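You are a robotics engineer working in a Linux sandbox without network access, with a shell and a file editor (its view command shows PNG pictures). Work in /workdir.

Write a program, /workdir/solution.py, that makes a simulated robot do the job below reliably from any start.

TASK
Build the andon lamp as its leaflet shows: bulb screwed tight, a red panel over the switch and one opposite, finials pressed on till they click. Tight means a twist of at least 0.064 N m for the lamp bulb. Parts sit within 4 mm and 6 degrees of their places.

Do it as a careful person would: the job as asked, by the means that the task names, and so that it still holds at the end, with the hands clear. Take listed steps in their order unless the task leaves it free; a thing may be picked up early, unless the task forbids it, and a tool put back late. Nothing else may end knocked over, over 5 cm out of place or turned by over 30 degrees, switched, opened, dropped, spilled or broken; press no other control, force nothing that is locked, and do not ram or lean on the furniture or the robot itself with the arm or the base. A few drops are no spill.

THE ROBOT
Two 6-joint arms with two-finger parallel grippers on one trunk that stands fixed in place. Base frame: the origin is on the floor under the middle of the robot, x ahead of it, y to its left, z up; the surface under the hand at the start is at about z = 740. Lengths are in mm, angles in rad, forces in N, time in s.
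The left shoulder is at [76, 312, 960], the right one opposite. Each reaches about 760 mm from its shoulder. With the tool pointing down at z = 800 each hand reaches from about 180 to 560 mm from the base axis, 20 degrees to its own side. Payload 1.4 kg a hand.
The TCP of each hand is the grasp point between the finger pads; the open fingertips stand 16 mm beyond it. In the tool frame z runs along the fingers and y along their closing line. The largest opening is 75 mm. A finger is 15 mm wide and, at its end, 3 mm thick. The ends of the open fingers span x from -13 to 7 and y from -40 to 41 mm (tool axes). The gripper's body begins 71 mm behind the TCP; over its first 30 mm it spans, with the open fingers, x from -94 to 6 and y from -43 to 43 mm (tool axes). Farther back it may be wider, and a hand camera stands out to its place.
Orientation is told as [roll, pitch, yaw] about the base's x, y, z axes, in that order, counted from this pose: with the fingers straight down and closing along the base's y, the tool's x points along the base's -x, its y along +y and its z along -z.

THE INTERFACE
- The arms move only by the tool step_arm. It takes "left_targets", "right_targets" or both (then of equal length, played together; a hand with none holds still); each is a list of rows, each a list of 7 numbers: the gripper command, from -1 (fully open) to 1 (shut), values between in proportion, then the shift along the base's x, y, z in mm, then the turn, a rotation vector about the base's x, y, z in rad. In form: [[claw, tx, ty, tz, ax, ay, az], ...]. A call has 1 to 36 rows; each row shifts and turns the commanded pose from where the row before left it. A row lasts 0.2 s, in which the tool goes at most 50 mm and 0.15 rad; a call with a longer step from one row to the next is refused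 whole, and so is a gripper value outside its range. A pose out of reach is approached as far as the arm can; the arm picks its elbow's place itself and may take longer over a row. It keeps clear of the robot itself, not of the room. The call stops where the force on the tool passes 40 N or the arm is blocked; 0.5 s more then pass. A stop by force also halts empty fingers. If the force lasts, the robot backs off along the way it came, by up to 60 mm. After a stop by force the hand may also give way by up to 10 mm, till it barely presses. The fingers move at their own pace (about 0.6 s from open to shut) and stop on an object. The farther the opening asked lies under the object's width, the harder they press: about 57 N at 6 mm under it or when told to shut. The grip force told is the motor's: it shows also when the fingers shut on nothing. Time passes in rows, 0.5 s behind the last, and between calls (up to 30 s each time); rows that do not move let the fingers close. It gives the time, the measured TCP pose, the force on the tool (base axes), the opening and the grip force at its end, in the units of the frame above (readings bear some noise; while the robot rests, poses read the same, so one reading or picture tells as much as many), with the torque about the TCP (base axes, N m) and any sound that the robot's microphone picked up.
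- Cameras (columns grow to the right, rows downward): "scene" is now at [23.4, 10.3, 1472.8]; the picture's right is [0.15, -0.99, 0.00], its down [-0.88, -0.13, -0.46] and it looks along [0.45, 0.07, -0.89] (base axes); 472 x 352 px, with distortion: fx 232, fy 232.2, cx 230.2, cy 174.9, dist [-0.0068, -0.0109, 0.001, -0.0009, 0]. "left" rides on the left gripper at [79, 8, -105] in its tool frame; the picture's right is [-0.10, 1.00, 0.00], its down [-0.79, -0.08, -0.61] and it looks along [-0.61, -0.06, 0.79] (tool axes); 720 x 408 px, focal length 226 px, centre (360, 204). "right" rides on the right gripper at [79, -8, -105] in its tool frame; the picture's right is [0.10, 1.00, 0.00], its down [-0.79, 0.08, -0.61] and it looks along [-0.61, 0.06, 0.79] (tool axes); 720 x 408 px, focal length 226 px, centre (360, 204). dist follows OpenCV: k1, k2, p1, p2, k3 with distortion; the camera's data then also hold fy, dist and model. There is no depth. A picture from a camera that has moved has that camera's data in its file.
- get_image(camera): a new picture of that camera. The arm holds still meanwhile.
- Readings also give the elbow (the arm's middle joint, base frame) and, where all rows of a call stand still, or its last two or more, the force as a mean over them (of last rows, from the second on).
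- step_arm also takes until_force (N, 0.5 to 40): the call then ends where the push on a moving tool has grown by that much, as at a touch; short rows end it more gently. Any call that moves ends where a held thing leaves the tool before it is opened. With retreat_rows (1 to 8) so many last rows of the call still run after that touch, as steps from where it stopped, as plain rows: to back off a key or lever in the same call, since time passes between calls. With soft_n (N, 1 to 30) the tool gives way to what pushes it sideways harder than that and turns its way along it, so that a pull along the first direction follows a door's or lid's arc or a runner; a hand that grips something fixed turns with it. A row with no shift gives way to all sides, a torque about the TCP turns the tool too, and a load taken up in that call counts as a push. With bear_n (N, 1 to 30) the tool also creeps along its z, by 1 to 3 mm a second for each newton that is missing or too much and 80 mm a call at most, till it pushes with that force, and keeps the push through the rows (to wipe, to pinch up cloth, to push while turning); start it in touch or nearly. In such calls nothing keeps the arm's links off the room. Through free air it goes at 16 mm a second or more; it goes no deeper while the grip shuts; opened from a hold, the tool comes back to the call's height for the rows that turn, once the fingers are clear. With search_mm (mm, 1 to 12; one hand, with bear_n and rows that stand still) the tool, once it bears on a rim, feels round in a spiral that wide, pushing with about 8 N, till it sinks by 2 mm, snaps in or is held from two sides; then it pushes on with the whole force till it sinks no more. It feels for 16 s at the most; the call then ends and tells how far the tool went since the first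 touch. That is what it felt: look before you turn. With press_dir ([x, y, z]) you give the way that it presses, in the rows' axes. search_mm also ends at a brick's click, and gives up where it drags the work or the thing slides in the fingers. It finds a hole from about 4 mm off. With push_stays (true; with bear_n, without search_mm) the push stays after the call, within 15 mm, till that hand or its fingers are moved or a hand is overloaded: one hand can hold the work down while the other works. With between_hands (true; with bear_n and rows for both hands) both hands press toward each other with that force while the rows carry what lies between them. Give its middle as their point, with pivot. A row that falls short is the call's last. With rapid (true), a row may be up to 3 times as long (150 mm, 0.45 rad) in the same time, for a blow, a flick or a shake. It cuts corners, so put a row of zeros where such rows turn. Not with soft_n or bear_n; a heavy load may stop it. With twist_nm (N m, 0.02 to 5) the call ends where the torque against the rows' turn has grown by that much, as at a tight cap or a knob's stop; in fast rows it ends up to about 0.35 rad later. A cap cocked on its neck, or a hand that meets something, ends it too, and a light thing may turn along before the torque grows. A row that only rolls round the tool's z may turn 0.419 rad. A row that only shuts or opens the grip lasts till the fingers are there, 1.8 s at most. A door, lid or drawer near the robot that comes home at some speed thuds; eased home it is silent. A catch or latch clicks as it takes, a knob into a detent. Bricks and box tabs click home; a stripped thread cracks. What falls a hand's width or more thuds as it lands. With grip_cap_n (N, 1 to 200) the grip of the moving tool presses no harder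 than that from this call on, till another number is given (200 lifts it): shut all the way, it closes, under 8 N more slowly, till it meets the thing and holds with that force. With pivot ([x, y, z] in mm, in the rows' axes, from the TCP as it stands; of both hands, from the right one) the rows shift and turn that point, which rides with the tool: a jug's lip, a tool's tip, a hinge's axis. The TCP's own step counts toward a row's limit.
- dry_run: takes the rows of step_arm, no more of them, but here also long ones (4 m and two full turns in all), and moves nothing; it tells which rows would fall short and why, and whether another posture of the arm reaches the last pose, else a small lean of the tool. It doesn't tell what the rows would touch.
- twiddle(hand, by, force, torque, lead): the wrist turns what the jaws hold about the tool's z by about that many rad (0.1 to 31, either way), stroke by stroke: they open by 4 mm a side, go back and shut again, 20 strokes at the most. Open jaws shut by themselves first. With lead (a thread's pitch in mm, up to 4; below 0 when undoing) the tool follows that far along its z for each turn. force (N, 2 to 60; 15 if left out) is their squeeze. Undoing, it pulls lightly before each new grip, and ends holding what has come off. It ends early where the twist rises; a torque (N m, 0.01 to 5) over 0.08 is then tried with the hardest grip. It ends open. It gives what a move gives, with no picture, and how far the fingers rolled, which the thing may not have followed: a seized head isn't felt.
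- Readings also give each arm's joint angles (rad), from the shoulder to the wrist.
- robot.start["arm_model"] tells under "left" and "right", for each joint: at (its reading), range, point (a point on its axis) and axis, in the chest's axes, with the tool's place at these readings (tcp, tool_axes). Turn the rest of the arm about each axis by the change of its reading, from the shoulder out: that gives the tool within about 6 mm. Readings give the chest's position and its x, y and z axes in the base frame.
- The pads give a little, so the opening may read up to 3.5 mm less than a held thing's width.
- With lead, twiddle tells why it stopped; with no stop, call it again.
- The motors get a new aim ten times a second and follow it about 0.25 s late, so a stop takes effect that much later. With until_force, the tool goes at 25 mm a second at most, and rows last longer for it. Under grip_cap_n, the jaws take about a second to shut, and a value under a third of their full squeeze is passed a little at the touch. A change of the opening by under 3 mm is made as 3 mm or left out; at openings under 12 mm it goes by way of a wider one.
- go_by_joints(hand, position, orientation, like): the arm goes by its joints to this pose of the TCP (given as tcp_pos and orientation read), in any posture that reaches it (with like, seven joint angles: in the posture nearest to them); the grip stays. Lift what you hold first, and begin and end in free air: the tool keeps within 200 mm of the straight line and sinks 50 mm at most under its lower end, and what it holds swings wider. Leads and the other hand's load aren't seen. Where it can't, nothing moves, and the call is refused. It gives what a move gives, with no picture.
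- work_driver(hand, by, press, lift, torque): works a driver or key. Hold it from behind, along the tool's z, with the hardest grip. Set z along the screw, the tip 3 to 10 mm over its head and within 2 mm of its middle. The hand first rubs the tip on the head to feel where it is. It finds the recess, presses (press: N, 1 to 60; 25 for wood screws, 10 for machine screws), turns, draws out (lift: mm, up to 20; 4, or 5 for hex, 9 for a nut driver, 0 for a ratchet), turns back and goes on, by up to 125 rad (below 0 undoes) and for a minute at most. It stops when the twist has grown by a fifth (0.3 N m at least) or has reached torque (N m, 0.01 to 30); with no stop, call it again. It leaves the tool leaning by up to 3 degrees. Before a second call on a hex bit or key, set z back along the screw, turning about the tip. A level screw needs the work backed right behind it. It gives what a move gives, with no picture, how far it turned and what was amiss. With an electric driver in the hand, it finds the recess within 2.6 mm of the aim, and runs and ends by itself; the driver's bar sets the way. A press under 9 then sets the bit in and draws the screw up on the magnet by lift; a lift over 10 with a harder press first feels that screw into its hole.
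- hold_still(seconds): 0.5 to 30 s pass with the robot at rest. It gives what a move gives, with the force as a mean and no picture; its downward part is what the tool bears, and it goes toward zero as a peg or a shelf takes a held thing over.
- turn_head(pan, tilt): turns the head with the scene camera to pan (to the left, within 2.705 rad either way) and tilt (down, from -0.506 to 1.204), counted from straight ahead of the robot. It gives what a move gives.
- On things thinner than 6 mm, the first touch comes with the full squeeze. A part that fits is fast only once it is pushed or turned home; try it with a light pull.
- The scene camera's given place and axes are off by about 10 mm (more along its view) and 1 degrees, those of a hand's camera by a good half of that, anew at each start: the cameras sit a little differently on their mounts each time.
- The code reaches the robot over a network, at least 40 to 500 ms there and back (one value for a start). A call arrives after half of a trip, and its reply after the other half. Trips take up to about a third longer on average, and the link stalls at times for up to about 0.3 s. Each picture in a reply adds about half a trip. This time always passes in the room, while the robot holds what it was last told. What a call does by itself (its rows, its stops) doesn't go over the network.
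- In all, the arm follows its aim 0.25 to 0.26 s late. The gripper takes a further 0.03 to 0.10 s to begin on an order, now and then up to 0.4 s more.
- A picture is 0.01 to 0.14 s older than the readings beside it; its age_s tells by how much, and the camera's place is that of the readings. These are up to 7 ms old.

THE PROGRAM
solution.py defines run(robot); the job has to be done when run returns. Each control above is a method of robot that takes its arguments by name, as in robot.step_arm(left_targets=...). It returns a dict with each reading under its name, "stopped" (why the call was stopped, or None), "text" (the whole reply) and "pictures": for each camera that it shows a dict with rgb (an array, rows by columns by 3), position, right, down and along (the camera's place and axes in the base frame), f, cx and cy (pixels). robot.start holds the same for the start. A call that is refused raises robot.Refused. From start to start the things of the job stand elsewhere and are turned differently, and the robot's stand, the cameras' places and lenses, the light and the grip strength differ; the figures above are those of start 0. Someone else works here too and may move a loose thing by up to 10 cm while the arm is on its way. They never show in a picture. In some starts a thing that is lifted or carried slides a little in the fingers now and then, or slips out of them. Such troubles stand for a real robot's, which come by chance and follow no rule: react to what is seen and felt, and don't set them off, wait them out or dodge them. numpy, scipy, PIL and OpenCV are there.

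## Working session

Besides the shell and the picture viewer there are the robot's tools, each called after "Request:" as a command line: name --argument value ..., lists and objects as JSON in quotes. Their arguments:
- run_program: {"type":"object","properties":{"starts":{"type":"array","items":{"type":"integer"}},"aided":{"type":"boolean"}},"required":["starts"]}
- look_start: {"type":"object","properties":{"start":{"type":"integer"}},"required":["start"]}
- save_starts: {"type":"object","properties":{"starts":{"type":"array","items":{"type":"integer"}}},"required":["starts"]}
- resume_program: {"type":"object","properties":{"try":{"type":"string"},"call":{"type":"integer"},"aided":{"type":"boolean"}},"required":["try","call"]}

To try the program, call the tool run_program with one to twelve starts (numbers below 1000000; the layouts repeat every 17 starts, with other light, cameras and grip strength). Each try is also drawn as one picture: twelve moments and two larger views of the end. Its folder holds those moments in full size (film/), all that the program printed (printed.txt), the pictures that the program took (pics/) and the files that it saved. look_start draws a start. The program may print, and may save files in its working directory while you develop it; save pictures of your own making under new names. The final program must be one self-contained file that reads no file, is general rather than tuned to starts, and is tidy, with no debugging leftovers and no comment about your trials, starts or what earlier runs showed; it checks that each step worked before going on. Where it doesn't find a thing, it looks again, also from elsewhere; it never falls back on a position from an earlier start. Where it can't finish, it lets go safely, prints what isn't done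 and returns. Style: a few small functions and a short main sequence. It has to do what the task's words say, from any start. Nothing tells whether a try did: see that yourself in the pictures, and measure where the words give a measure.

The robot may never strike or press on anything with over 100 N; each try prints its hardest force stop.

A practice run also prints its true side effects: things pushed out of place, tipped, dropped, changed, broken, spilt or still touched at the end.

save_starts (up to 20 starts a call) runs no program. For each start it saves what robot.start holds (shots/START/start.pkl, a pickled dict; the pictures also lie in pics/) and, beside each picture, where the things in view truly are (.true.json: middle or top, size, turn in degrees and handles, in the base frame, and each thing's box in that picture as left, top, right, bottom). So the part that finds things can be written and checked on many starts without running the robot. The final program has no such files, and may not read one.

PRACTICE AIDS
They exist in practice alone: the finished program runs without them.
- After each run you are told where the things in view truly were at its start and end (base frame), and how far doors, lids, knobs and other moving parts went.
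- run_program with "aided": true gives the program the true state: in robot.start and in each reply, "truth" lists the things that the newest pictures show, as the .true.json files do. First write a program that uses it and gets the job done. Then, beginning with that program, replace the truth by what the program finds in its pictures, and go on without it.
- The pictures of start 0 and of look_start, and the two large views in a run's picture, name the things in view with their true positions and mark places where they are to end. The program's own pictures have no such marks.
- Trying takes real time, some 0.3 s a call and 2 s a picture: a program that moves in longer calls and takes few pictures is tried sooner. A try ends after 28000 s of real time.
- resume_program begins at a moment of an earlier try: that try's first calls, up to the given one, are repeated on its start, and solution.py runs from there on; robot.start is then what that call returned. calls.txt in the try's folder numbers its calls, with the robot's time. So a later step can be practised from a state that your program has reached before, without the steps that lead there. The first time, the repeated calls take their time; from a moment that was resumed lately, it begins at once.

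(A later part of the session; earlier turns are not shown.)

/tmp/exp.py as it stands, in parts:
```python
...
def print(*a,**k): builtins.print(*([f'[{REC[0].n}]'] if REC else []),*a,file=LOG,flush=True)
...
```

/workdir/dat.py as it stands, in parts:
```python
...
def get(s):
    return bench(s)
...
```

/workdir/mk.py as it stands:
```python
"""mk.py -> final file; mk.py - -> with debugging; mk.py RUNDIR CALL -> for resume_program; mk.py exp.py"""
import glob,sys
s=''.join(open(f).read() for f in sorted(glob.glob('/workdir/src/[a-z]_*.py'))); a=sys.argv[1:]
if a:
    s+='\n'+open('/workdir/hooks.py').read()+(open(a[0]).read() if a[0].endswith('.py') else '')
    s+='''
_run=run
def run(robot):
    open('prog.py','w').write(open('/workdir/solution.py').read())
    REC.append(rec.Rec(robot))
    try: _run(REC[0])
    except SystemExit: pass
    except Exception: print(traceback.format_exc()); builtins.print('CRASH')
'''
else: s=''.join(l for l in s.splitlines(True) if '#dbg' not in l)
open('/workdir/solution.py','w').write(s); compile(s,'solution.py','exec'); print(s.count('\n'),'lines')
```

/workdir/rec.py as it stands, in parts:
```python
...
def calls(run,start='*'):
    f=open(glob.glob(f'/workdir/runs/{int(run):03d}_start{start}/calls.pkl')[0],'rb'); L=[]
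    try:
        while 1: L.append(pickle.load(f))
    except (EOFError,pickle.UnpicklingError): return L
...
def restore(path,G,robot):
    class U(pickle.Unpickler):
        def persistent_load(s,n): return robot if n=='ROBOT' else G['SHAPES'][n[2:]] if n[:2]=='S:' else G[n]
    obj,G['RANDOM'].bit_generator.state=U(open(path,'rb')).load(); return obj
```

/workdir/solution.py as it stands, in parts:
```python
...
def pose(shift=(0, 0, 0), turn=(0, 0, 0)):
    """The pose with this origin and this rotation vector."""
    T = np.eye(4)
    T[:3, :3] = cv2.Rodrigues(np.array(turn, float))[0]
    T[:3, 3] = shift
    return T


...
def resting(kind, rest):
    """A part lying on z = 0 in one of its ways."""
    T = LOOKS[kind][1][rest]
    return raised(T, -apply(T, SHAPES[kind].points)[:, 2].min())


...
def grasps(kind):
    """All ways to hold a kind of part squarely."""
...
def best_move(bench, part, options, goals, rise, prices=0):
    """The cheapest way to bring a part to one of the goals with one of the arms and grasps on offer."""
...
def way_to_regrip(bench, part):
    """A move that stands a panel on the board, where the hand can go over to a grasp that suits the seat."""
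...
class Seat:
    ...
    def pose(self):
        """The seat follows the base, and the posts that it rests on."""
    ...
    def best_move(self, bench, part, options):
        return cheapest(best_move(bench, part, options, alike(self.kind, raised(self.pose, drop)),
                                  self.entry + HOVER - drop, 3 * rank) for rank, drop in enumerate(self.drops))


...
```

```bash
cd /workdir; for s in 152 157; do echo "#### $s"; grep -n "Setback" runs/039_start$s/log.txt | cut -c1-200; sed -n '/FORCED/,$p' runs/039_start$s/log.txt | grep -v "seen\|at grasp\|shut\|near\|  back" | sed 's/np.float64//g; s/array//g' | cut -c1-190; done
```

```text
#### 152
95:[169] Setback in the step to screw in a bulb: the bulb is not where it was.
276:[463] Setback in the step to put in a cream panel: the left arm was stopped: it fell short.
[347] FORCED 17.695798879867628 [ 0.  0. 53.] [ 4.2  0.  -9.1] [16.  0. 53.] [ 7.7  0.  -6.4]
[347]   move red panel left 17.7 [-157.  170.   62.] to [-91.3 374.5  62. ] 0 [25. 25.] 4.0
[357]   grasp False 0.71 0.67 432 [-0.3 -0.1 -0.2 -3.2 -0.8 -5.3] [-0.2 -0.1 -0.4 -2.8  0.  -5.2]
[359]   standing [ 2.8  2.8  0.5  7.1 -7.2 -0.5] [-2.5 -1.1 -0.7] (([1.5, 0.6, 2. ]), 173.0, 1)
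[363]   regripped [-0.8  1.  -0.2 -1.8 -0.4  0.9] 3.4 [-0.1 -1.   0.2] (([ 1.7,  0.6, -0. ]), 173.0, 0)
[366]   shown [-0.2  1.8  2.4 -0.2  1.   1.6  0.2 -0.2  0.6] [0.91, 0.92, 0.92, 0.91, 0.91]
[366]   move red panel left 3.7 [50.   0.  31.3] to [14.6  3.6 97.8] None [180.  50.] 3.0
[368]   grasp False 0.63 0.63 491 [ 0.  -0.   0.2  0.7  1.8 -8.8] [ 0.  -0.   0.3  0.6  1.8 -8.8]
[368]   over 0.55 ((0.61), 438) [15.1 -0.4  0.7 -1.2 -6.2 14.2] lamp [-40.3   2.2  25. ] seat [ 0.  -0.1] [0.0, 0.52] (([-0.6,  0.1,  0.4]), 91.0, 0)
[370]   grasp False 0.62 0.62 478 [-0.  -0.   0.3  0.6  2.7 -8.8] [-0.  -0.   0.3  0.3  2.7 -8.9]
[370]   over 0.54 ((0.61), 292) [-0.   0.9 -0.4  0.7  4.9  1.8] lamp [-40.3   2.2  25.1] seat [ 0.1 -0.1] [0.0, 0.42] (([-0.8,  0.4,  0.3]), 92.0, 1)
[372]   work [ -0.9   2.8 -13.2  13.4  25.9   5. ] [-0. -0. -2.] [4.4 0.3 0.5] [-2.  2. -1.] 
[373]   work [ -1.2   1.8 -18.5   4.9   9.1   3.1] [-0. -0. -1.] [ 0.6  1.  -0.7] [-4.  1. -2.] 
[374]   work [-1.1  0.  44.7  2.  -0.5  1.7] [-0.  -0.  -0.5] [-1.3 -0.3 -0.9] [-1. -1.  2.] 
[375]   work [-0.7  1.1 30.5  5.7 -2.1 -1.1] [-0.  -0.  -0.5] [-2.7 -1.  -2.3] [-2. -7.  1.] 
[376]   work [-0.6  0.5 16.1  1.6 -3.6  1.6] [-0.  -0.  -0.5] [1.8 0.1 0.9] [-1.  2.  1.] 
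[377]   work [-1.1  0.7  2.8  8.8 -3.2 -0.4] [-0.  -0.  -0.5] [-1.8  0.  -0.7] [ 1. -1. -1.] 
[378]   work [-0.6  0.3 -0.3  2.1 -0.6  3.7] [-0.  -0.  -0.5] [ 2.3 -0.3  1.8] [ 0.  6. -3.] 
[382]   check 0.58 0.42 35 [ 0.3  0.  -0.1 -0.1  2.3 -1.4] 0.0 6 [  0.1  -1.1   5.7 198.1  20.6 -62.9] (([0.6, 0.3, 0.2]), 92.0, 0)
[384]   check 0.62 0.63 293 [ 0.1  0.  -0.1 -0.1 -0.1  4.9] 0.64 359 [  2.3   0.2  -1.1  -2.5 -37.7   6.3] (([0.6, 0.4, 0.2]), 92.0, 0)
[384] == red panel [-55.   0.] call 384 t=1449 cpu=397
[384] FORCED 15.551590050232118 [ 0.  0. 53.] [ 1.7  0.  -9.8] [ 0.  0. 53.] [ 5.7  0.  -8.2]
[384]   move red panel left 15.6 [-17. 170.  62.] to [-89.4 398.4  62. ] 0 [10. 10.] 4.0
[388]   short [ 0.5 -0.4  2.1 -0.5 -1.7 -0.1] [-1.4 -0.2 -0.5]
[393]   grasp False 0.68 0.67 388 [-0.3 -0.1  0.  -0.9 -1.  -4. ] [-0.3 -0.1 -0.  -0.7 -0.8 -3.8]
[395]   standing [-0.4 -1.   0.6 -3.8  0.5  8.4] [-2.7 -0.8 -1.2] (([ 0.8, -0.4,  0. ]), 177.0, 0)
[398]   regripped [ 0.2 -0.1  0.8 -2.9 -1.7  6.5] 3.4 [1.4 0.5 0.1] (([0.8, 0.5, 0. ]), 177.0, 1)
[402]   shown [ 0.3  1.5  3.4 -0.   0.5  1.2 -0.2  0.3 -0. ] [0.95, 0.95, 0.94, 0.95, 0.95]
[402]   move red panel left 1.1 [31.   0.  53.6] to [-95.6   0.8  97.8] None [180.  35.] 3.0
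[404]   grasp False 0.66 0.68 414 [-0.   0.   0.3  0.5  2.1 -3.9] [-0.   0.1  1.1  0.   3.1 -3.7]
[404]   over 0.63 ((0.71), 552) [-11.3  -0.1   0.4  -7.3 -12.5   3.5] lamp [-40.6   2.2  26.2] seat [ 0. -0.] [0.0, 0.71] (([0.3, 0.1, 0.1]), 91.0, 1)
[406]   grasp False 0.67 0.63 412 [-0.1  0.2  0.  -0.3  0.1 -4.1] [-0.   0.2 -6.2 -0.5  2.9 -3.2]
[406]   over 0.62 ((0.69), 590) [-0.3 -2.  -0.5  1.4  4.4  2.3] lamp [-40.6   2.1  26.1] seat [0.2 0. ] [0.0, 0.61] (([ 0.1, -0.7,  1.2]), 92.0, 0)
[408]   work [-0.3  3.5 -6.  13.9 14.8  0.4] [-0. -0. -2.] [-0.2  0.1 -1.1] [-4. -7.  1.] 
[409]   work [ -0.2   1.3 -15.    7.5   1.5  -1.4] [-0. -0. -1.] [-1.6 -0.5 -1.3] [ 1. -9. -1.] 
[410]   work [-0.6  0.6 46.4  0.1  0.4 -5.9] [-0.  -0.  -0.5] [0.9 0.3 0.6] [ 0.  1. -3.] 
[411]   work [-0.6  1.3 33.7  2.1 -2.2 -2.2] [-0.  -0.  -0.5] [1.  0.1 0.5] [ 0.  0. -2.] 
[412]   work [-0.1  1.6 20.1  2.2 -0.6 -0.4] [-0.  -0.  -0.5] [ 1.1 -0.2  0.7] [-1.  0. -1.] 
[413]   work [-0.3  0.9  7.5  4.1 -3.2 -3.7] [-0.  -0.  -0.5] [-2.   0.8  0.7] [-2.  0.  1.] 
[414]   work [-1.2  1.   0.6  4.8 -6.5 -6.5] [-0.  -0.  -0.5] [0.7 0.3 0.7] [ 2.  5. -3.] 
[415]   work [ 0.3  1.8 -0.2  5.6 -7.3 -6. ] [-0.  -0.  -0.5] [0.8 0.  0.1] [ 1.  3. -1.] 
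[419]   check 0.56 0.66 74 [ 0.2  0.  -0.  -0.3  1.4 -7.3] 0.82 48 [  0.4   0.9   3.2 102.5   4.1 -30. ] (([ 0.3, -0.1,  0.2]), 91.0, 0)
[421]   check 0.64 0.53 674 [ 0.1  0.1  0.  -1.5  3.8 -1.7] 0.57 669 [  0.4   1.2   2.  -45.7   2.4  -5.9] (([0.3, 0.1, 0.2]), 91.0, 0)
[421] == cream panel [ 0. 55.] call 421 t=1576 cpu=418
[421] FORCED 14.329895716456804 [32.  0. 53.] [  0.   0. -10.] [ 0.  0. 53.] [ 3.4  0.  -9.4]
[421]   move cream panel left 14.3 [-87. 170.  62.] to [-118.3  385.    62. ] 0 [0. 0.] 4.0
[426]   short [-1.5  0.3  0.4 -1.7  0.2 -1.7] [-2.4 -0.6 -0.2]
[431]   grasp False 0.47 0.49 347 [ 0.3 -0.1  0.2 -2.1 -0.3 -1.4] [ 0.4  0.1  1.9 -4.8 -1.5 -0.4]
[433]   standing [ 1.   0.3  0.4  8.2 -2.4 -6.5] [3.6 3.5 2.7] (([-0.7,  0.7,  0. ]), -157.0, 1)
[437]   regripped [ 2.4 -0.5  0.9 -0.3  8.4 -1.4] 3.4 [ 0.4  0.  -0.9] (([ 0.5,  0.3, -0. ]), -157.0, 0)
[441]   shown [ 1.3  0.7 -2.  -0.6 -0.2  1.8 -1.9 -0.5 -1.9] [0.79, 0.79, 0.79, 0.8, 0.79]
[441]   move cream panel left 0.8 [21.8  0.  59.4] to [-41.8  57.1  97.8] None [180.  20.] 3.0
[443]   grasp False 0.61 0.6 362 [-0.4  0.1 -0.2  0.8  0.7  4.9] [-0.2  0.1 -0.5  0.6  1.8  5.8]
[443]   over 0.63 ((0.63), 1458) [ 1.5 15.2 -0.  -0.1 -0.6  6.5] lamp [-40.5   2.1  23.1] seat [-0.2 -0. ] [0.76, 0.56] (([0.4, 0.1, 0.7]), -179.0, 0)
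[445]   grasp False 0.63 0.62 319 [-0.5 -0.2 -0.   0.7  0.1 -4.3] [-0.4 -0.2 -0.2  0.9  0.6 -4.1]
[445]   over 0.63 ((0.62), 1270) [-0.1 -0.2  0.1 -2.  -0.8  6.7] lamp [-40.4   2.1  23.9] seat [-0.2  0.3] [0.65, 0.6] (([-0.2, -0.6, -0.2]), -179.0, 0)
[447]   work [-2.4  1.1 -7.8  4.8 23.4 10.3] [-0. -0. -2.] [-3.1  0.7 -2.4] [5. 0. 1.] 
[448]   work [ -1.8   0.1 -18.8   1.1  12.5   8.7] [-0. -0. -1.] [-3.   0.5 -2.1] [-1.  0. -1.] 
[449]   work [-0.7 -0.2 43.9  1.9  5.7  5. ] [-0.  -0.  -0.5] [0.2 0.3 0.3] [ 3.  0. -1.] 
[450]   work [-1.4 -0.7 29.2  2.   4.7  4.9] [-0.  -0.  -0.5] [-0.3 -0.6  0.4] [ 0. -3.  0.] 
[451]   work [-1.2 -0.4 14.  -0.   7.7  2.3] [-0.  -0.  -0.5] [-3.   1.2 -1.2] [-1.  1.  1.] 
[452]   work [-0.7 -0.8 -0.2  2.1  3.5  6.9] [-0.  -0.  -0.5] [-1.9  0.8 -0.1] [ 2. -2.  1.] 
[456]   check 0.6 0.55 115 [ 0.   0.   0.  -0.1 -0.   0.9] 0.53 120 [ -0.7  -0.3   0.    7.9 -17.    6.4] (([ 0.5, -0.2,  0.2]), -178.0, 0)
[456] == cream panel [  0. -55.] call 456 t=1700 cpu=444
[456] FORCED 15.71598359112943 [ 0.  0. 53.] [-3.4  0.  -9.4] [ 0.  0. 53.] [-4.2  0.  -9.1]
[456]   move cream panel left 15.7 [ 53. 170.  62.] to [ -85.8 -243.5   62. ] 0 [20. 20.] 4.0
[463] Setback in the step to put in a cream panel: the left arm was stopped: it fell short.
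[465]   examined cream panel [ 54. 170.  62.] [((0.6), 205)] (([ 53., 170.,  61.]), None, 0, 4, (0.68), (0.41), (([-1. ,  0.1,  1. ]), -90.0, 3))
[467]   examined cream panel [ 53. 170.  61.] [((0.6), 205), ((0.59), 215)] (([ 51., 169.,  62.]), None, 0, 4, (0.64), (0.39), (([0.5, 0.7, 0.1]), -90.0, 3))
[467]   move cream panel left 1.7 [ 51.5 169.3  61.9] to [-39.1 -53.   97.8] None [25. 25.] 4.0
[472]   short [ 0.   1.5 -0.9 -2.4 -2.2  0.4] [1.4 0.8 0. ]
[477]   grasp False 0.51 0.55 304 [-0.8 -0.2 -0.7  2.8 -2.7 -7.4] [-0.2 -0.2 -2.   4.  -0.1 -6.8]
[477]   over 0.55 ((0.62), 1019) [  0.9 -12.5   1.2  -3.4  -0.3   1.2] lamp [-40.7   2.   23.5] seat [0.  0.1] [0.16, 0.44] (([-1.7, -0.6,  0.9]), 1.0, 0)
[479]   grasp False 0.54 0.56 287 [-1.  -0.1 -0.9  4.8 -3.7 -5.7] [-0.3 -0.2 -2.   6.7 -0.1 -3. ]
[479]   over 0.58 ((0.61), 1090) [-0.5  0.2 -1.2 -0.1  0.1  4.4] lamp [-40.7   2.   23.2] seat [-0.3  0.3] [0.7, 0.33] (([-0.7, -0.1,  0.5]), 1.0, 0)
[481]   work [-1.9  0.2 -6.7  6.8 13.6  2.9] [-0. -0. -2.] [ 1.8 -1.5  1.4] [ 2. -1.  0.] 
[482]   work [ -1.8   0.3 -16.5   3.2   5.8  -0. ] [-0. -0. -1.] [ 0.5 -0.9  0.2] [ 3. -1.  0.] 
[483]   work [-0.2  0.1 46.9  0.6 -0.   0.5] [-0.  -0.  -0.5] [ 0.6 -0.3 -0.7] [-1.  1.  0.] 
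[484]   work [ 1.9  0.4 32.5  2.6 -3.2  6.3] [-0.  -0.  -0.5] [ 1.5 -0.7  0.7] [ 0.  1. -1.] 
[485]   work [ 1.5 -0.4 19.4  2.6 -7.2  3.1] [-0.  -0.  -0.5] [ 1.1 -1.2  1.2] [ 6. -2.  3.] 
[486]   work [ 0.6  0.7  5.9  4.3 -1.2  4.2] [-0.  -0.  -0.5] [-0.7  0.   0.1] [ 1.  0. -2.] 
[487]   work [ 0.4  0.4 -0.2  4.4 -7.3  4. ] [-0.  -0.  -0.5] [ 0.6 -0.8  0.5] [ 4. -2.  0.] 
[491]   check 0.55 0.58 108 [-0.   0.  -0.  -0.5 -0.1 -7.3] 0.62 93 [  0.3   0.4   4.3  -7.3  74.7 -23.2] (([-0.6, -0. ,  0.2]), 1.0, 0)
[491] == plain rail [ 0. 55.] call 491 t=1819 cpu=465
#### 157
[296] FORCED 19.600006898898563 [16.  0. 53.] [  0.9   0.  -10. ] [32.  0. 53.] [ 8.2  0.  -5.7]
[296]   move red panel left 19.6 [-17. 170.  62.] to [-162.3 -220.9   62. ] 0 [5. 5.] 4.0
[306]   grasp False 0.58 0.6 223 [ 0.1 -0.3  0.2  0.7  2.  -3.5] [ 0.1 -0.2  0.7  0.3  2.4 -3.1]
[308]   standing [-1.1  0.2  1.3  2.1 -0.  -2.1] [ 0.   2.4 -0.5] (([0.5, 0.7, 0. ]), 91.0, 0)
[312]   regripped [-1.7  0.3  0.4 -3.4 -1.9  3.5] 3.4 [-1.4 -0.2 -0.3] (([ 0.8, -0.3, -0. ]), 91.0, 0)
[315]   shown [ 1.2 -1.2 -4.6 -0.4 -1.7  1.3  0.7 -0.1 -3.3] [0.88, 0.89, 0.88, 0.88, 0.88]
[315]   move red panel left 4.4 [61.2  0.  11.7] to [55.1 -1.  97.8] None [180.  55.] 3.0
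[317]   grasp False 0.64 0.63 364 [ 0.5  0.7 -1.1 -3.1 -4.2 -7.9] [ 0.5  1.  -2.  -2.  -3.9 -8.5]
[317]   over 0.46 ((0.5), 354) [13.4 -3.5  3.2 -5.7  0.3 12.1] lamp [-0.1 -0.6 -2.8] seat [0.1 0.2] [0.0, 0.38] (([-0.6, -0.9,  0.9]), 89.0, 1)
[319]   grasp False 0.56 0.32 366 [ 0.4  0.7 -1.1 -3.1 -5.2 -9.4] [  0.2   0.1   6.   -0.1  -2.2 -10.1]
[319]   over 0.5 ((0.53), 235) [ 1.5 -1.2  0.2 -3.  -3.3  3.7] lamp [-0.1 -0.6 -3.2] seat [ 0.4 -0.1] [0.0, 0.41] (([ 0.2, -1.3,  0.9]), 90.0, 1)
[322]   work [ -1.7   4.1 -12.6  21.3  29.    2.9] [-0. -0. -2.] [-2.6 -0.1 -1.5] [-1. -3. -2.] 
[323]   work [ -0.4   2.4 -20.1   7.2  10.7   3.8] [-0. -0. -1.] [-3.8 -1.  -1.1] [-2. -7. -2.] 
[324]   work [-0.6  2.1 42.2  5.9  3.9  0.6] [-0.  -0.  -0.5] [ 1.8 -0.3  0.6] [ 5.  1. -3.] 
[325]   work [ 0.1  2.8 25.1 10.   2.1  4.1] [-0.  -0.  -0.5] [2.1 0.3 0.8] [-1.  3.  0.] 
[326]   work [-0.7  2.6  8.3 10.2  0.5  0.5] [-0.  -0.  -0.5] [-1.1  0.8 -1. ] [-2.  0. -1.] 
[327]   work [-0.2  2.2 -0.9  7.   1.8  5.2] [-0.  -0.  -0.5] [-1.3  0.1  1.1] [5. 1. 0.] 
[331]   check 0.57 0.0 0 [ 0.  0.  0.  0.  0. -0.] 0.0 0 [ 0.6  2.  -0.9  7.   0.7  5.8] (([0.3, 1.3, 0.2]), 90.0, 0)
[333]   check 0.56 0.71 312 [ 0.1  0.1  0.  -0.3  0.7  0.3] 0.74 318 [ 0.7  1.7  0.6 25.7 -6.4  3.4] (([0.1, 0.8, 0.2]), 90.0, 0)
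[333] == red panel [-55.   0.] call 333 t=1210 cpu=305
[333] FORCED 15.287823517048606 [ 0.  0. 53.] [ 2.6  0.  -9.7] [16.  0. 53.] [ 4.2  0.  -9.1]
[333]   move red panel left 15.3 [-157.  170.   62.] to [-134.1 -250.7   62. ] 0 [15. 15.] 4.0
[342]   grasp False 0.49 0.49 216 [-0.2 -0.3  0.1  1.8  0.8 -2.2] [-0.2 -0.3 -1.   1.8  1.  -1.6]
[344]   standing [ -0.1  -2.7   3.9 -11.5  -9.4  -6.8] [ 0.6 -0.3 -0.9] (([ 1.2, -0.6,  2. ]), 49.0, 3)
[348]   regripped [ 1.1 -1.3 -0.8  5.   1.6 -1.9] 3.4 [ 0.3 -0.8  0.1] (([-0.8, -3.4, -0. ]), 49.0, 1)
[351]   shown [ 2.8  1.2  2.1 -0.8 -0.4  2.4 -1.2 -0.6 -1.4] [0.93, 0.93, 0.93, 0.93, 0.93]
[351]   move red panel left 2.7 [-32.9   0.   49.7] to [-55.4   0.5  97.8] None [180.  25.] 3.0
[353]   grasp False 0.2 0.31 183 [-0.1  0.1  0.1 -0.1 -6.  -8.1] [-0.1  0.2  3.7 -0.1 -5.3 -9.9]
[353]   over 0.55 ((0.6), 1190) [-13.9  -1.6  -0.1  -5.3   9.4  11.6] lamp [-0.5  0.4 -0.9] seat [ 0.3 -0.1] [0.55, 0.49] (([ 0.3, -0.9,  0.6]), 90.0, 1)
[355]   grasp False 0.3 0.33 232 [ 0.  -0.   0.  -0.   2.7 -0.6] [ 0.   0.  -0.9 -0.1  3.1 -0.4]
[355]   over 0.56 ((0.64), 1311) [ -1.   -1.1  -0.7   2.3  -7.7 -12.1] lamp [-0.5  0.4 -0.8] seat [ 0.4 -0.1] [0.0, 0.37] (([ 0. , -1.4, -0. ]), 91.0, 0)
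[357]   work [-0.6  3.9 -7.9 15.3 17.4  4.7] [-0. -0. -2.] [2.6 0.1 1.3] [-4.  2.  0.] 
[358]   work [ -0.8   2.8 -18.4  12.7   9.3   4.7] [-0. -0. -1.] [-0.3  0.2 -0.5] [ 0.  0. -3.] 
[359]   work [-0.7  1.2 44.5  4.9  6.4  5. ] [-0.  -0.  -0.5] [-1.5 -0.1 -0.9] [-2. -1.  1.] 
[360]   work [ 0.   2.1 29.3  9.1  3.2  0.8] [-0.  -0.  -0.5] [0.3 0.6 0. ] [ 3. -1.  0.] 
[361]   work [-0.4  1.9 13.1  8.   4.   4.4] [-0.  -0.  -0.5] [-0.2  0.   0.3] [3. 3. 0.] 
[362]   work [-1.   1.7  0.4  7.1  2.2  5.3] [-0.  -0.  -0.5] [-1.   0.1 -0.3] [ 0.  1. -3.] 
[366]   check 0.59 0.62 210 [ 0.4  0.   0.  -0.3  4.1  3.7] 0.61 252 [-1.4  1.6  1.3 18.1 32.6  4.7] (([0.4, 0.4, 0.2]), 90.0, 0)
[366] == cream panel [ 0. 55.] call 366 t=1319 cpu=322
[366] FORCED 14.6956664335771 [-32.   0.  53.] [ 1.7  0.  -9.8] [ 0.  0. 53.] [ 3.4  0.  -9.4]
[366]   move cream panel left 14.7 [-87. 170.  62.] to [ -92.  -238.3   62. ] 0 [10. 10.] 4.0
[375]   grasp False 0.56 0.55 121 [-0.   0.   0.1  0.6 -1.3  0.3] [-0.1  0.   0.1  0.6 -1.2  0.3]
[377]   standing [ 0.4 -0.2  0.8 -8.7 -7.5  4.6] [ 2.2 -2.6  0.2] (([ 1.6, -0.6,  1. ]), 147.0, 1)
[380]   regripped [-0.6  0.5 -0.5 -0.4  1.9  3. ] 3.4 [ 1.6 -1.6  0. ] (([ 1.9, -1.2, -0. ]), 147.0, 0)
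[383]   shown [-1.5  0.9 -3.5  0.  -0.2  2.3  0.2  1.1 -1.7] [0.72, 0.72, 0.72, 0.72, 0.72]
[383]   move cream panel left 0.7 [15.8  0.  58.2] to [-0.6 55.5 97.8] None [180.  20.] 3.0
[385]   grasp False 0.56 0.58 257 [-0.2 -0.1 -0.  -4.2  0.7  1.9] [-0.2 -0.1 -0.1 -4.6  1.1  1.9]
[385]   over 0.6 ((0.59), 1706) [-0.4 12.5  0.5 -2.   0.1  1. ] lamp [-0.8  0.5 -0.3] seat [ 0.1 -0.2] [0.69, 0.49] (([0.2, 0.2, 0.2]), 179.0, 0)
[387]   grasp False 0.47 0.45 193 [-0.1 -0.1 -0.  -5.4 -0.   0.2] [ 0.  -0.1 -0.2 -5.8  0.5  0.9]
[387]   over 0.58 ((0.59), 1614) [ 0.  -0.1 -0.6  2.1 -2.4  1.1] lamp [-0.7  0.6  0.1] seat [-0.1  0. ] [0.7, 0.54] (([-0.2,  0.3,  0.1]), 179.0, 0)
[389]   work [-2.2 -0.5 -4.7 -1.5 14.2 -1.7] [-0. -0. -2.] [1.3 0.4 0.2] [-2.  1.  3.] 
[390]   work [ -1.8  -0.5 -17.3  -4.1   7.2  -1.7] [-0. -0. -1.] [-0.6  0.  -0.4] [ 3.  1. -1.] 
[391]   work [-0.5 -1.2 44.8 -5.7 -1.9 -2.4] [-0.  -0.  -0.5] [ 0.5 -0.3 -0.2] [-2.  3.  5.] 
[392]   work [-0.5 -0.6 32.4 -5.6 -4.9 -0.4] [-0.  -0.  -0.5] [ 0.7 -0.5  1.3] [ 5. -1.  1.] 
[393]   work [-0.8 -0.9 17.9 -3.9 -0.9  0.2] [-0.  -0.  -0.5] [-2.   1.3 -1.3] [ 0. -5.  2.] 
[394]   work [-0.4 -1.   4.2 -5.6 -4.7 -3.4] [-0.  -0.  -0.5] [-0.4 -0.1  0.9] [-1.  1. -2.] 
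[395]   work [-0.3 -1.2  0.1 -3.8 -1.8 -1.8] [-0.  -0.  -0.5] [-0.5  0.2 -0.4] [1. 1. 1.] 
[399]   check 0.59 0.75 60 [-0.  -0.3 -0.   3.3  0.  -2.3] 0.38 72 [  0.2  -1.5   0.8 -28.2  -4.  -29.2] (([ 0.7, -0.5,  0.2]), 180.0, 0)
[399] == cream panel [  0. -55.] call 399 t=1434 cpu=350
[399] FORCED 14.034163970557103 [-16.   0.  53.] [-1.7  0.  -9.8] [ 0.  0. 53.] [-4.2  0.  -9.1]
[399]   move cream panel left 14.0 [ 53. 170.  62.] to [-151.3 -246.6   62. ] 0 [10. 10.] 4.0
[403]   short [-0.7  0.2  3.5 -1.  -3.2 -1.7] [ 2.9 -0.4  0.6]
[409]   grasp False 0.38 0.38 244 [-0.   0.1  0.1  0.3  1.6 -7.2] [-0.   0.  -0.   0.3  1.6 -7.3]
[411]   standing [ 2.2 -1.1  0.2 -5.4 -6.3  5.5] [-2.   1.2 -0.7] (([-0.9, -0.3,  0. ]), -100.0, 0)
[414]   regripped [ 0.8  0.2 -0.2  0.8  4.2 -0.5] 3.4 [-0.5  0.6  1.4] (([ 0.4, -1.3,  0. ]), -100.0, 0)
[417]   shown [-0.3  0.9  0.5 -1.  -0.6  4.5 -1.2  1.  -0.8] [0.92, 0.92, 0.91, 0.92, 0.92]
[417]   move cream panel left 0.8 [22.9  0.  56.7] to [ -0.1 -54.8  97.8] None [180.  25.] 3.0
[419]   grasp False 0.52 0.53 163 [-0.   0.   0.   5.4  0.  -7.6] [ 0.   0.   0.   5.6  0.1 -7.5]
[419]   over 0.58 ((0.57), 1108) [  1.  -13.2   2.6  -6.3  -6.7  11.2] lamp [-0.7  0.5 -1. ] seat [0.4 0.4] [0.69, 0.64] (([ 0.4, -0.1,  1.3]), -1.0, 0)
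[421]   grasp False 0.6 0.6 219 [ 0.   0.   0.  -2.   0.3 -2.1] [ 0.  -0.   0.  -2.1  0.3 -2.8]
[421]   over 0.56 ((0.55), 1086) [-1.4  0.8  1.1  8.4 -0.3 -9.1] lamp [-0.7  0.5 -1. ] seat [0.3 0.5] [0.41, 0.56] (([ 1. , -0.2,  0.8]), 0.0, 0)
[424]   work [-3.1  1.  -5.6  5.7 15.  -2.2] [-0. -0. -2.] [ 0.2  0.1 -0.3] [2. 0. 1.] 
[425]   work [ -1.5   0.9 -16.7   0.4   8.8   0.3] [-0. -0. -1.] [-1.8  1.7 -2.4] [-3. -1.  0.] 
[426]   work [-1.6  0.2 44.7  0.6  3.8 -1.7] [-0.  -0.  -0.5] [-1.8  0.5 -0.6] [ 0. -3.  0.] 
[427]   work [ 0.3 -0.2 33.6 -3.6 -3.2 -3.8] [-0.  -0.  -0.5] [ 1.4 -0.7  0.8] [ 1. -1.  4.] 
[428]   work [-1.5 -0.2 15.3  2.3  5.7 -0.9] [-0.  -0.  -2.5] [-1.6  0.6 -1. ] [-8. -7.  0.] 
[429]   work [-0.2 -0.2 -0.7 -0.2  1.8 -2.2] [-0.  -0.  -2.5] [ 1.6 -1.   0.8] [-2.  1. -4.] 
[433]   check 0.56 0.85 39 [-0.  -0.2  0.   1.8 -0.1 -3.4] 0.87 45 [ 0.  -0.1 -0.2  3.3 -2.1 -5.2] (([1.3, 0.2, 0.2]), 0.0, 0)
[435]   check 0.64 0.71 381 [ 0.1  0.   0.   2.9 -1.2 -1.8] 0.64 576 [  3.8  -3.    5.1  74.3 -14.2 -29.1] (([1.3, 0.4, 0.2]), 0.0, 0)
[435] == plain rail [ 0. 55.] call 435 t=1554 cpu=372
```

```bash
cd /workdir && grep -n "^\[4\(5[6-9]\|6[0-3]\)\]" runs/039_start152/log.txt | cut -c1-220; python - <<'E'
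from dbg import *
C=rec.calls(39,152)
for n in range(457,464):
    nm,k,r=C[n]
    if nm=='step_arm':
        print(n,len(k.get('left_targets',[])),r['left_tcp_pos'],np.round(r['left_joint angles'],2),r['left_grip_width'],[l for l in r['text'].split('\n') if not l.startswith(('time','left','right','chest','head pan','truth'))])
E
```

```text
271:[456]   check 0.6 0.55 115 [ 0.   0.   0.  -0.1 -0.   0.9] 0.53 120 [ -0.7  -0.3   0.    7.9 -17.    6.4] (array([ 0.5, -0.2,  0.2]), -178.0, 0)
272:[456] == cream panel [  0. -55.] call 456 t=1700 cpu=444
273:[456] FORCED 15.71598359112943 [ 0.  0. 53.] [-3.4  0.  -9.4] [ 0.  0. 53.] [-4.2  0.  -9.1]
274:[456]   move cream panel left 15.7 [ 53. 170.  62.] to [ -85.8 -243.5   62. ] 0 [20. 20.] 4.0
275:[458]   seen 0.48 251 [ 1.2  0.4 -0.  -0.7  4.2  2.4]
276:[463] Setback in the step to put in a cream panel: the left arm was stopped: it fell short.
457 23 [550.6, 335.6, 913.9] [-0.11  0.92  0.    0.74  1.46  1.21 -1.72] 16.5 []
459 9 [561.0, 338.2, 927.4] [-0.11  0.91  0.    0.7   1.45  1.21 -1.73] 16.5 []
460 14 [534.6, 329.6, 894.1] [-0.09  0.87  0.    0.92  1.38  1.23 -1.7 ] 16.5 []
461 2 [519.8, 329.7, 895.5] [-0.09  0.86  0.    0.91  1.44  1.23 -1.7 ] 16.5 []
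462 1 [519.9, 329.6, 895.4] [-0.09  0.86  0.    0.91  1.44  1.23 -1.7 ] 16.5 []
463 8 [515.2, 331.0, 901.0] [-0.1   0.86  0.    0.9   1.48  1.23 -1.7 ] 16.5 []
```

```bash
cd /workdir && python - <<'E'
from dbg import *
C=rec.calls(39,152)
for n in (459,460,463):
    nm,k,r=C[n]; print(n,r['stopped'],'\n'.join(l[:260] for l in r['text'].split('\n') if not l.startswith(('right','chest','head pan','truth')))); print(np.round(k['left_targets'],2)[:,1:] if n==460 else '')
E
grep -c "fell short" runs/03[2-7]_start*/log.txt | grep -v ":0"
```

```text
459 None time: 1719.5
left_tcp_pos: [561.0, 338.2, 927.4]
left_orientation: [0.141, -0.346, -1.66]
left_ft_force: [0.7, 0.2, -0.5]
left_torque: [0.05, -0.25, 0.02]
left_grip_width: 16.5
left_gripper_force: 0.1
left_joint angles: [-0.113, 0.913, 0.0, 0.7, 1.452, 1.206, -1.733]
left_elbow: [286.9, 326.0, 1120.9]
left joints allow a turn about the tool's z of: [0.175, 0.0]

460 None time: 1723.2
left_tcp_pos: [534.6, 329.6, 894.1]
left_orientation: [0.03, -0.34, -1.607]
left_ft_force: [-0.4, 1.6, 4.4]
left_torque: [0.06, -0.09, -0.03]
left_grip_width: 16.5
left_gripper_force: 0.1
left_joint angles: [-0.093, 0.866, 0.0, 0.915, 1.377, 1.229, -1.698]
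left_elbow: [280.1, 320.9, 1131.0]
left joints allow a turn about the tool's z of: [0.349, -0.524]
[[ -1.11  -1.43  -4.23  -0.     0.01   0.  ]
 [ -2.22  -2.87  -8.44  -0.     0.01   0.  ]
 [ -3.36  -4.3  -12.68  -0.     0.02   0.  ]
 [ -3.38  -4.31 -12.69  -0.     0.02   0.  ]
 [ -2.26  -2.87  -8.46  -0.     0.01   0.  ]
 [ -1.13  -1.44  -4.23  -0.     0.01   0.  ]
 [ -3.65  -2.6  -10.16   0.02   0.04   0.  ]
 [  6.52   4.86  18.96  -0.03  -0.08  -0.01]
 [ -5.4   -4.08 -15.94   0.03   0.06   0.01]
 [  4.41   3.28  12.81  -0.02  -0.05  -0.01]
 [ -3.31  -2.5   -9.77   0.02   0.04   0.01]
 [  2.29   1.71   6.66  -0.01  -0.03  -0.  ]
 [ -1.22  -0.92  -3.6    0.01   0.01   0.  ]
 [  0.35   0.26   1.03  -0.    -0.    -0.  ]]
463 None time: 1726.6
left_tcp_pos: [515.2, 331.0, 901.0]
left_orientation: [-0.047, -0.347, -1.578]
left_ft_force: [-3.7, -1.2, -1.3]
left_torque: [0.03, -0.28, 0.0]
left_grip_width: 16.5
left_gripper_force: 0.2
left_joint angles: [-0.099, 0.86, 0.0, 0.895, 1.475, 1.23, -1.702]
left_elbow: [278.9, 322.1, 1132.0]
left hand out of reach, approached as far as the arm can: row 2 (row 2: joint 4 at its end (1 is at the shoulder); short by 4.0 mm and 0.052 rad)
left joints allow a turn about the tool's z of: [0.349, 0.0]

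runs/034_start109/log.txt:1
runs/034_start120/log.txt:1
runs/037_start137/log.txt:1
```

```bash
cd /workdir && python mk.py && cp solution.py final_c17.py && rm -rf src_c17 && cp -r src src_c17 && python t91.py | tail; diff final_c16.py final_c17.py; awk 'length>120' solution.py | wc -l
```

```text
2568 lines
once: ['__len__', 'run']
attrs never read: set()
unused in into_grooves {'seat'}
long [] 2568
644c644
<         q = joint_angles(self.side, inv(self.stand) @ T)
---
>         q = joint_angles(self.side, inv(self.footing(self.errors)) @ T)
1462c1462
< SPARE, HOVER, SQUEEZED = 13.0, 12.0, 40.0
---
> SPARE, HOVER, SQUEEZED, REGRIP = 13.0, 12.0, 40.0, 9.0
1559c1559,1562
<     """Take a part with this arm and grasp, and bring it to this pose: its seat, or a rest on the board."""
---
>     """Take a part with this arm and grasp, and bring it to this pose: its seat, or a rest on the board.
> 
>     With a next hold, the hand goes over to that grasp there, and keeps the part.
>     """
1563c1566
<         self.rest = self.ends = None
---
>         self.rest = self.ends = self.next_hold = None
1651a1655,1668
> def way_to_regrip(bench, part):
>     """A move that stands a panel on the board, where the hand can go over to a grasp that suits the seat."""
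>     moves, seat, options = [], bench.next_seat(part.kind), first_holds(bench, part)
>     for move in (way_to_rest(bench, part, options, 0, -np.pi / 2 * X, 6) for _ in range(8)):
>         if move.cost < SQUEEZED:
>             move.goal = raised(move.goal, -4)
>             holds = grasps(part.kind)[grasps(part.kind)["tool"][:, 1, 1] * move.hold["tool"][1, 1] > 0]
>             holds["price"] = stance_costs(move.arm, bench.obstacles([part]), move.goal[None], holds, LIFT)[0]
>             onward = seat.best_move(bench, part, [(move.arm, holds)])
>             move.cost, move.next_hold = move.cost + onward.cost + REGRIP, onward.hold
>             moves.append(move)
>     return cheapest(moves)
> 
> 
1889c1906
< STILL, FINGER_GIVE, PADS = np.zeros(3), 5.0, 9.0
---
> STILL, FINGER_GIVE, PADS, LOOSENED = np.zeros(3), 5.0, 9.0, 14.0
2040,2041c2057,2058
< def put_down(bench, move):
<     """Sets the held part down on the board."""
---
> def set_down(bench, move):
>     """Lowers the held part onto the board."""
2046,2047c2063,2087
<     let_go(arm, move.hold)
<     part.pose, part.rest, part.doubted = move.ends, move.rest, True
---
> 
> 
> def put_down(bench, move):
>     """Leaves the held part on the board."""
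>     set_down(bench, move)
>     let_go(move.arm, move.hold)
>     move.part.pose, move.part.rest, move.part.doubted = move.ends, move.rest, True
> 
> 
> def regrip(bench, move):
>     """Stands the held panel on the board, and shifts the loosened fingers along it to the next hold."""
>     set_down(bench, move)
>     arm, part = move.arm, move.part
>     arm.play([(arm.aim + arm.q) / 2, arm.q])
>     off = gap(move.goal, arm.tool @ part.pose)
>     standing = nudged(move.goal, off * [1, 1, 0, 0, 0, 1])
>     try:
>         arm.set_fingers(LOOSENED)
>         arm.settle(standing @ move.next_hold["tool"])
>     finally:
>         arm.set_fingers(0)
>         off = gap(inv(move.next_hold["tool"]), inv(arm.tool) @ standing)
>         part.pose = arm.taken = nudged(inv(move.next_hold["tool"]), off * [1, 0, 1, 0, 1, 0])
>         part.balks, arm.approach = 0, move.next_hold["approach"]
>     show_panel(bench, arm)
2398c2438
<         put_down(bench, move)
---
>         (put_down if move.next_hold is None else regrip)(bench, move)
2433c2473,2474
<         move = cheapest([move] + [way_aside(bench, part) for part in parts])
---
>         other_way = way_to_regrip if "panel" in seat.kind else way_aside
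>         move = cheapest([move] + [other_way(bench, part) for part in parts])
0
```

View /workdir/v/ends.png

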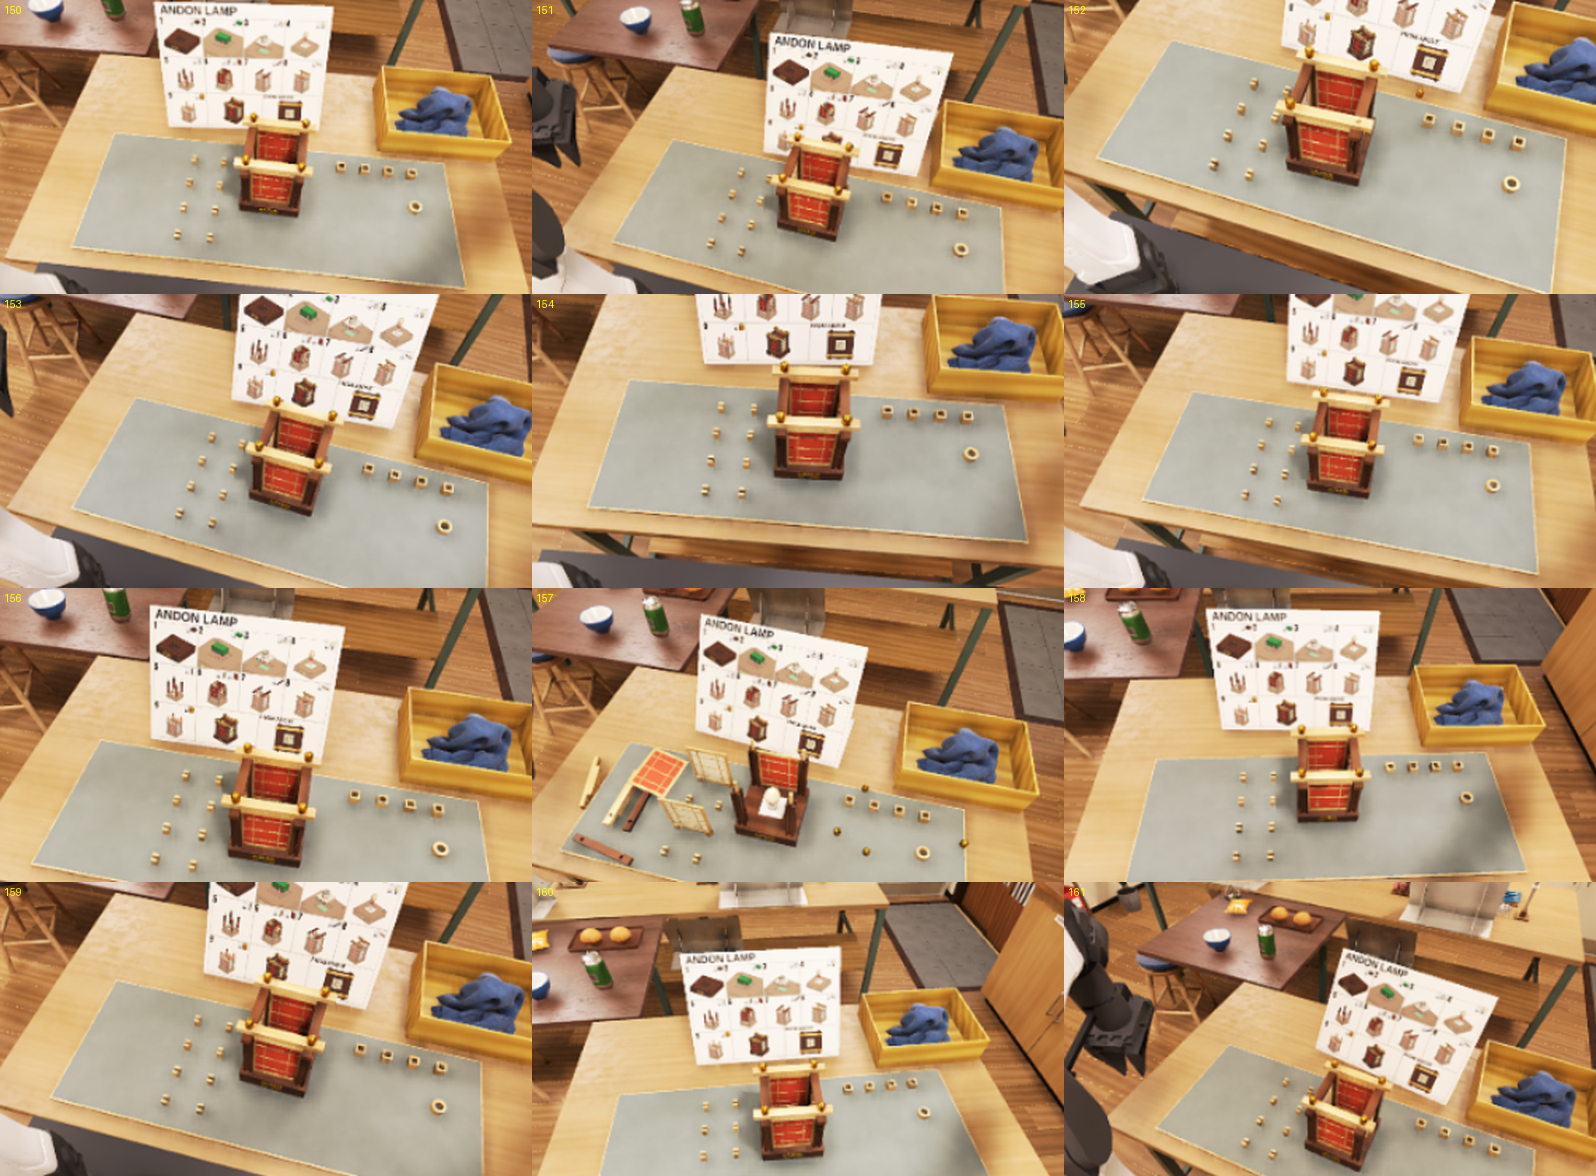

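```bash
cd /workdir && cat > t110.py <<'E'
from t16 import *
b=rec.restore('/tmp/b157.pkl',globals(),None)
seat=b.seats[7]; part=[t for t in b.things if t.kind=='red panel'][0]
h=grasps(part.kind).copy(); h['price']=np.inf
print(seat.best_move(b,part,[(b.arms[0],h)]).cost)
print(way_to_regrip(b,part).cost)
part.pose=pose([-100,-100,0])@resting(part.kind,0); part.rest=0
print(way_to_regrip(b,part).cost, np.isfinite(grasps(part.kind)['price']).all())
E
OMP_NUM_THREADS=1 python t110.py && cmp solution.py final_c17.py && grep -c "dbg\|truth" solution.py
```

```text
inf
19.062416098557115
inf True
0
```

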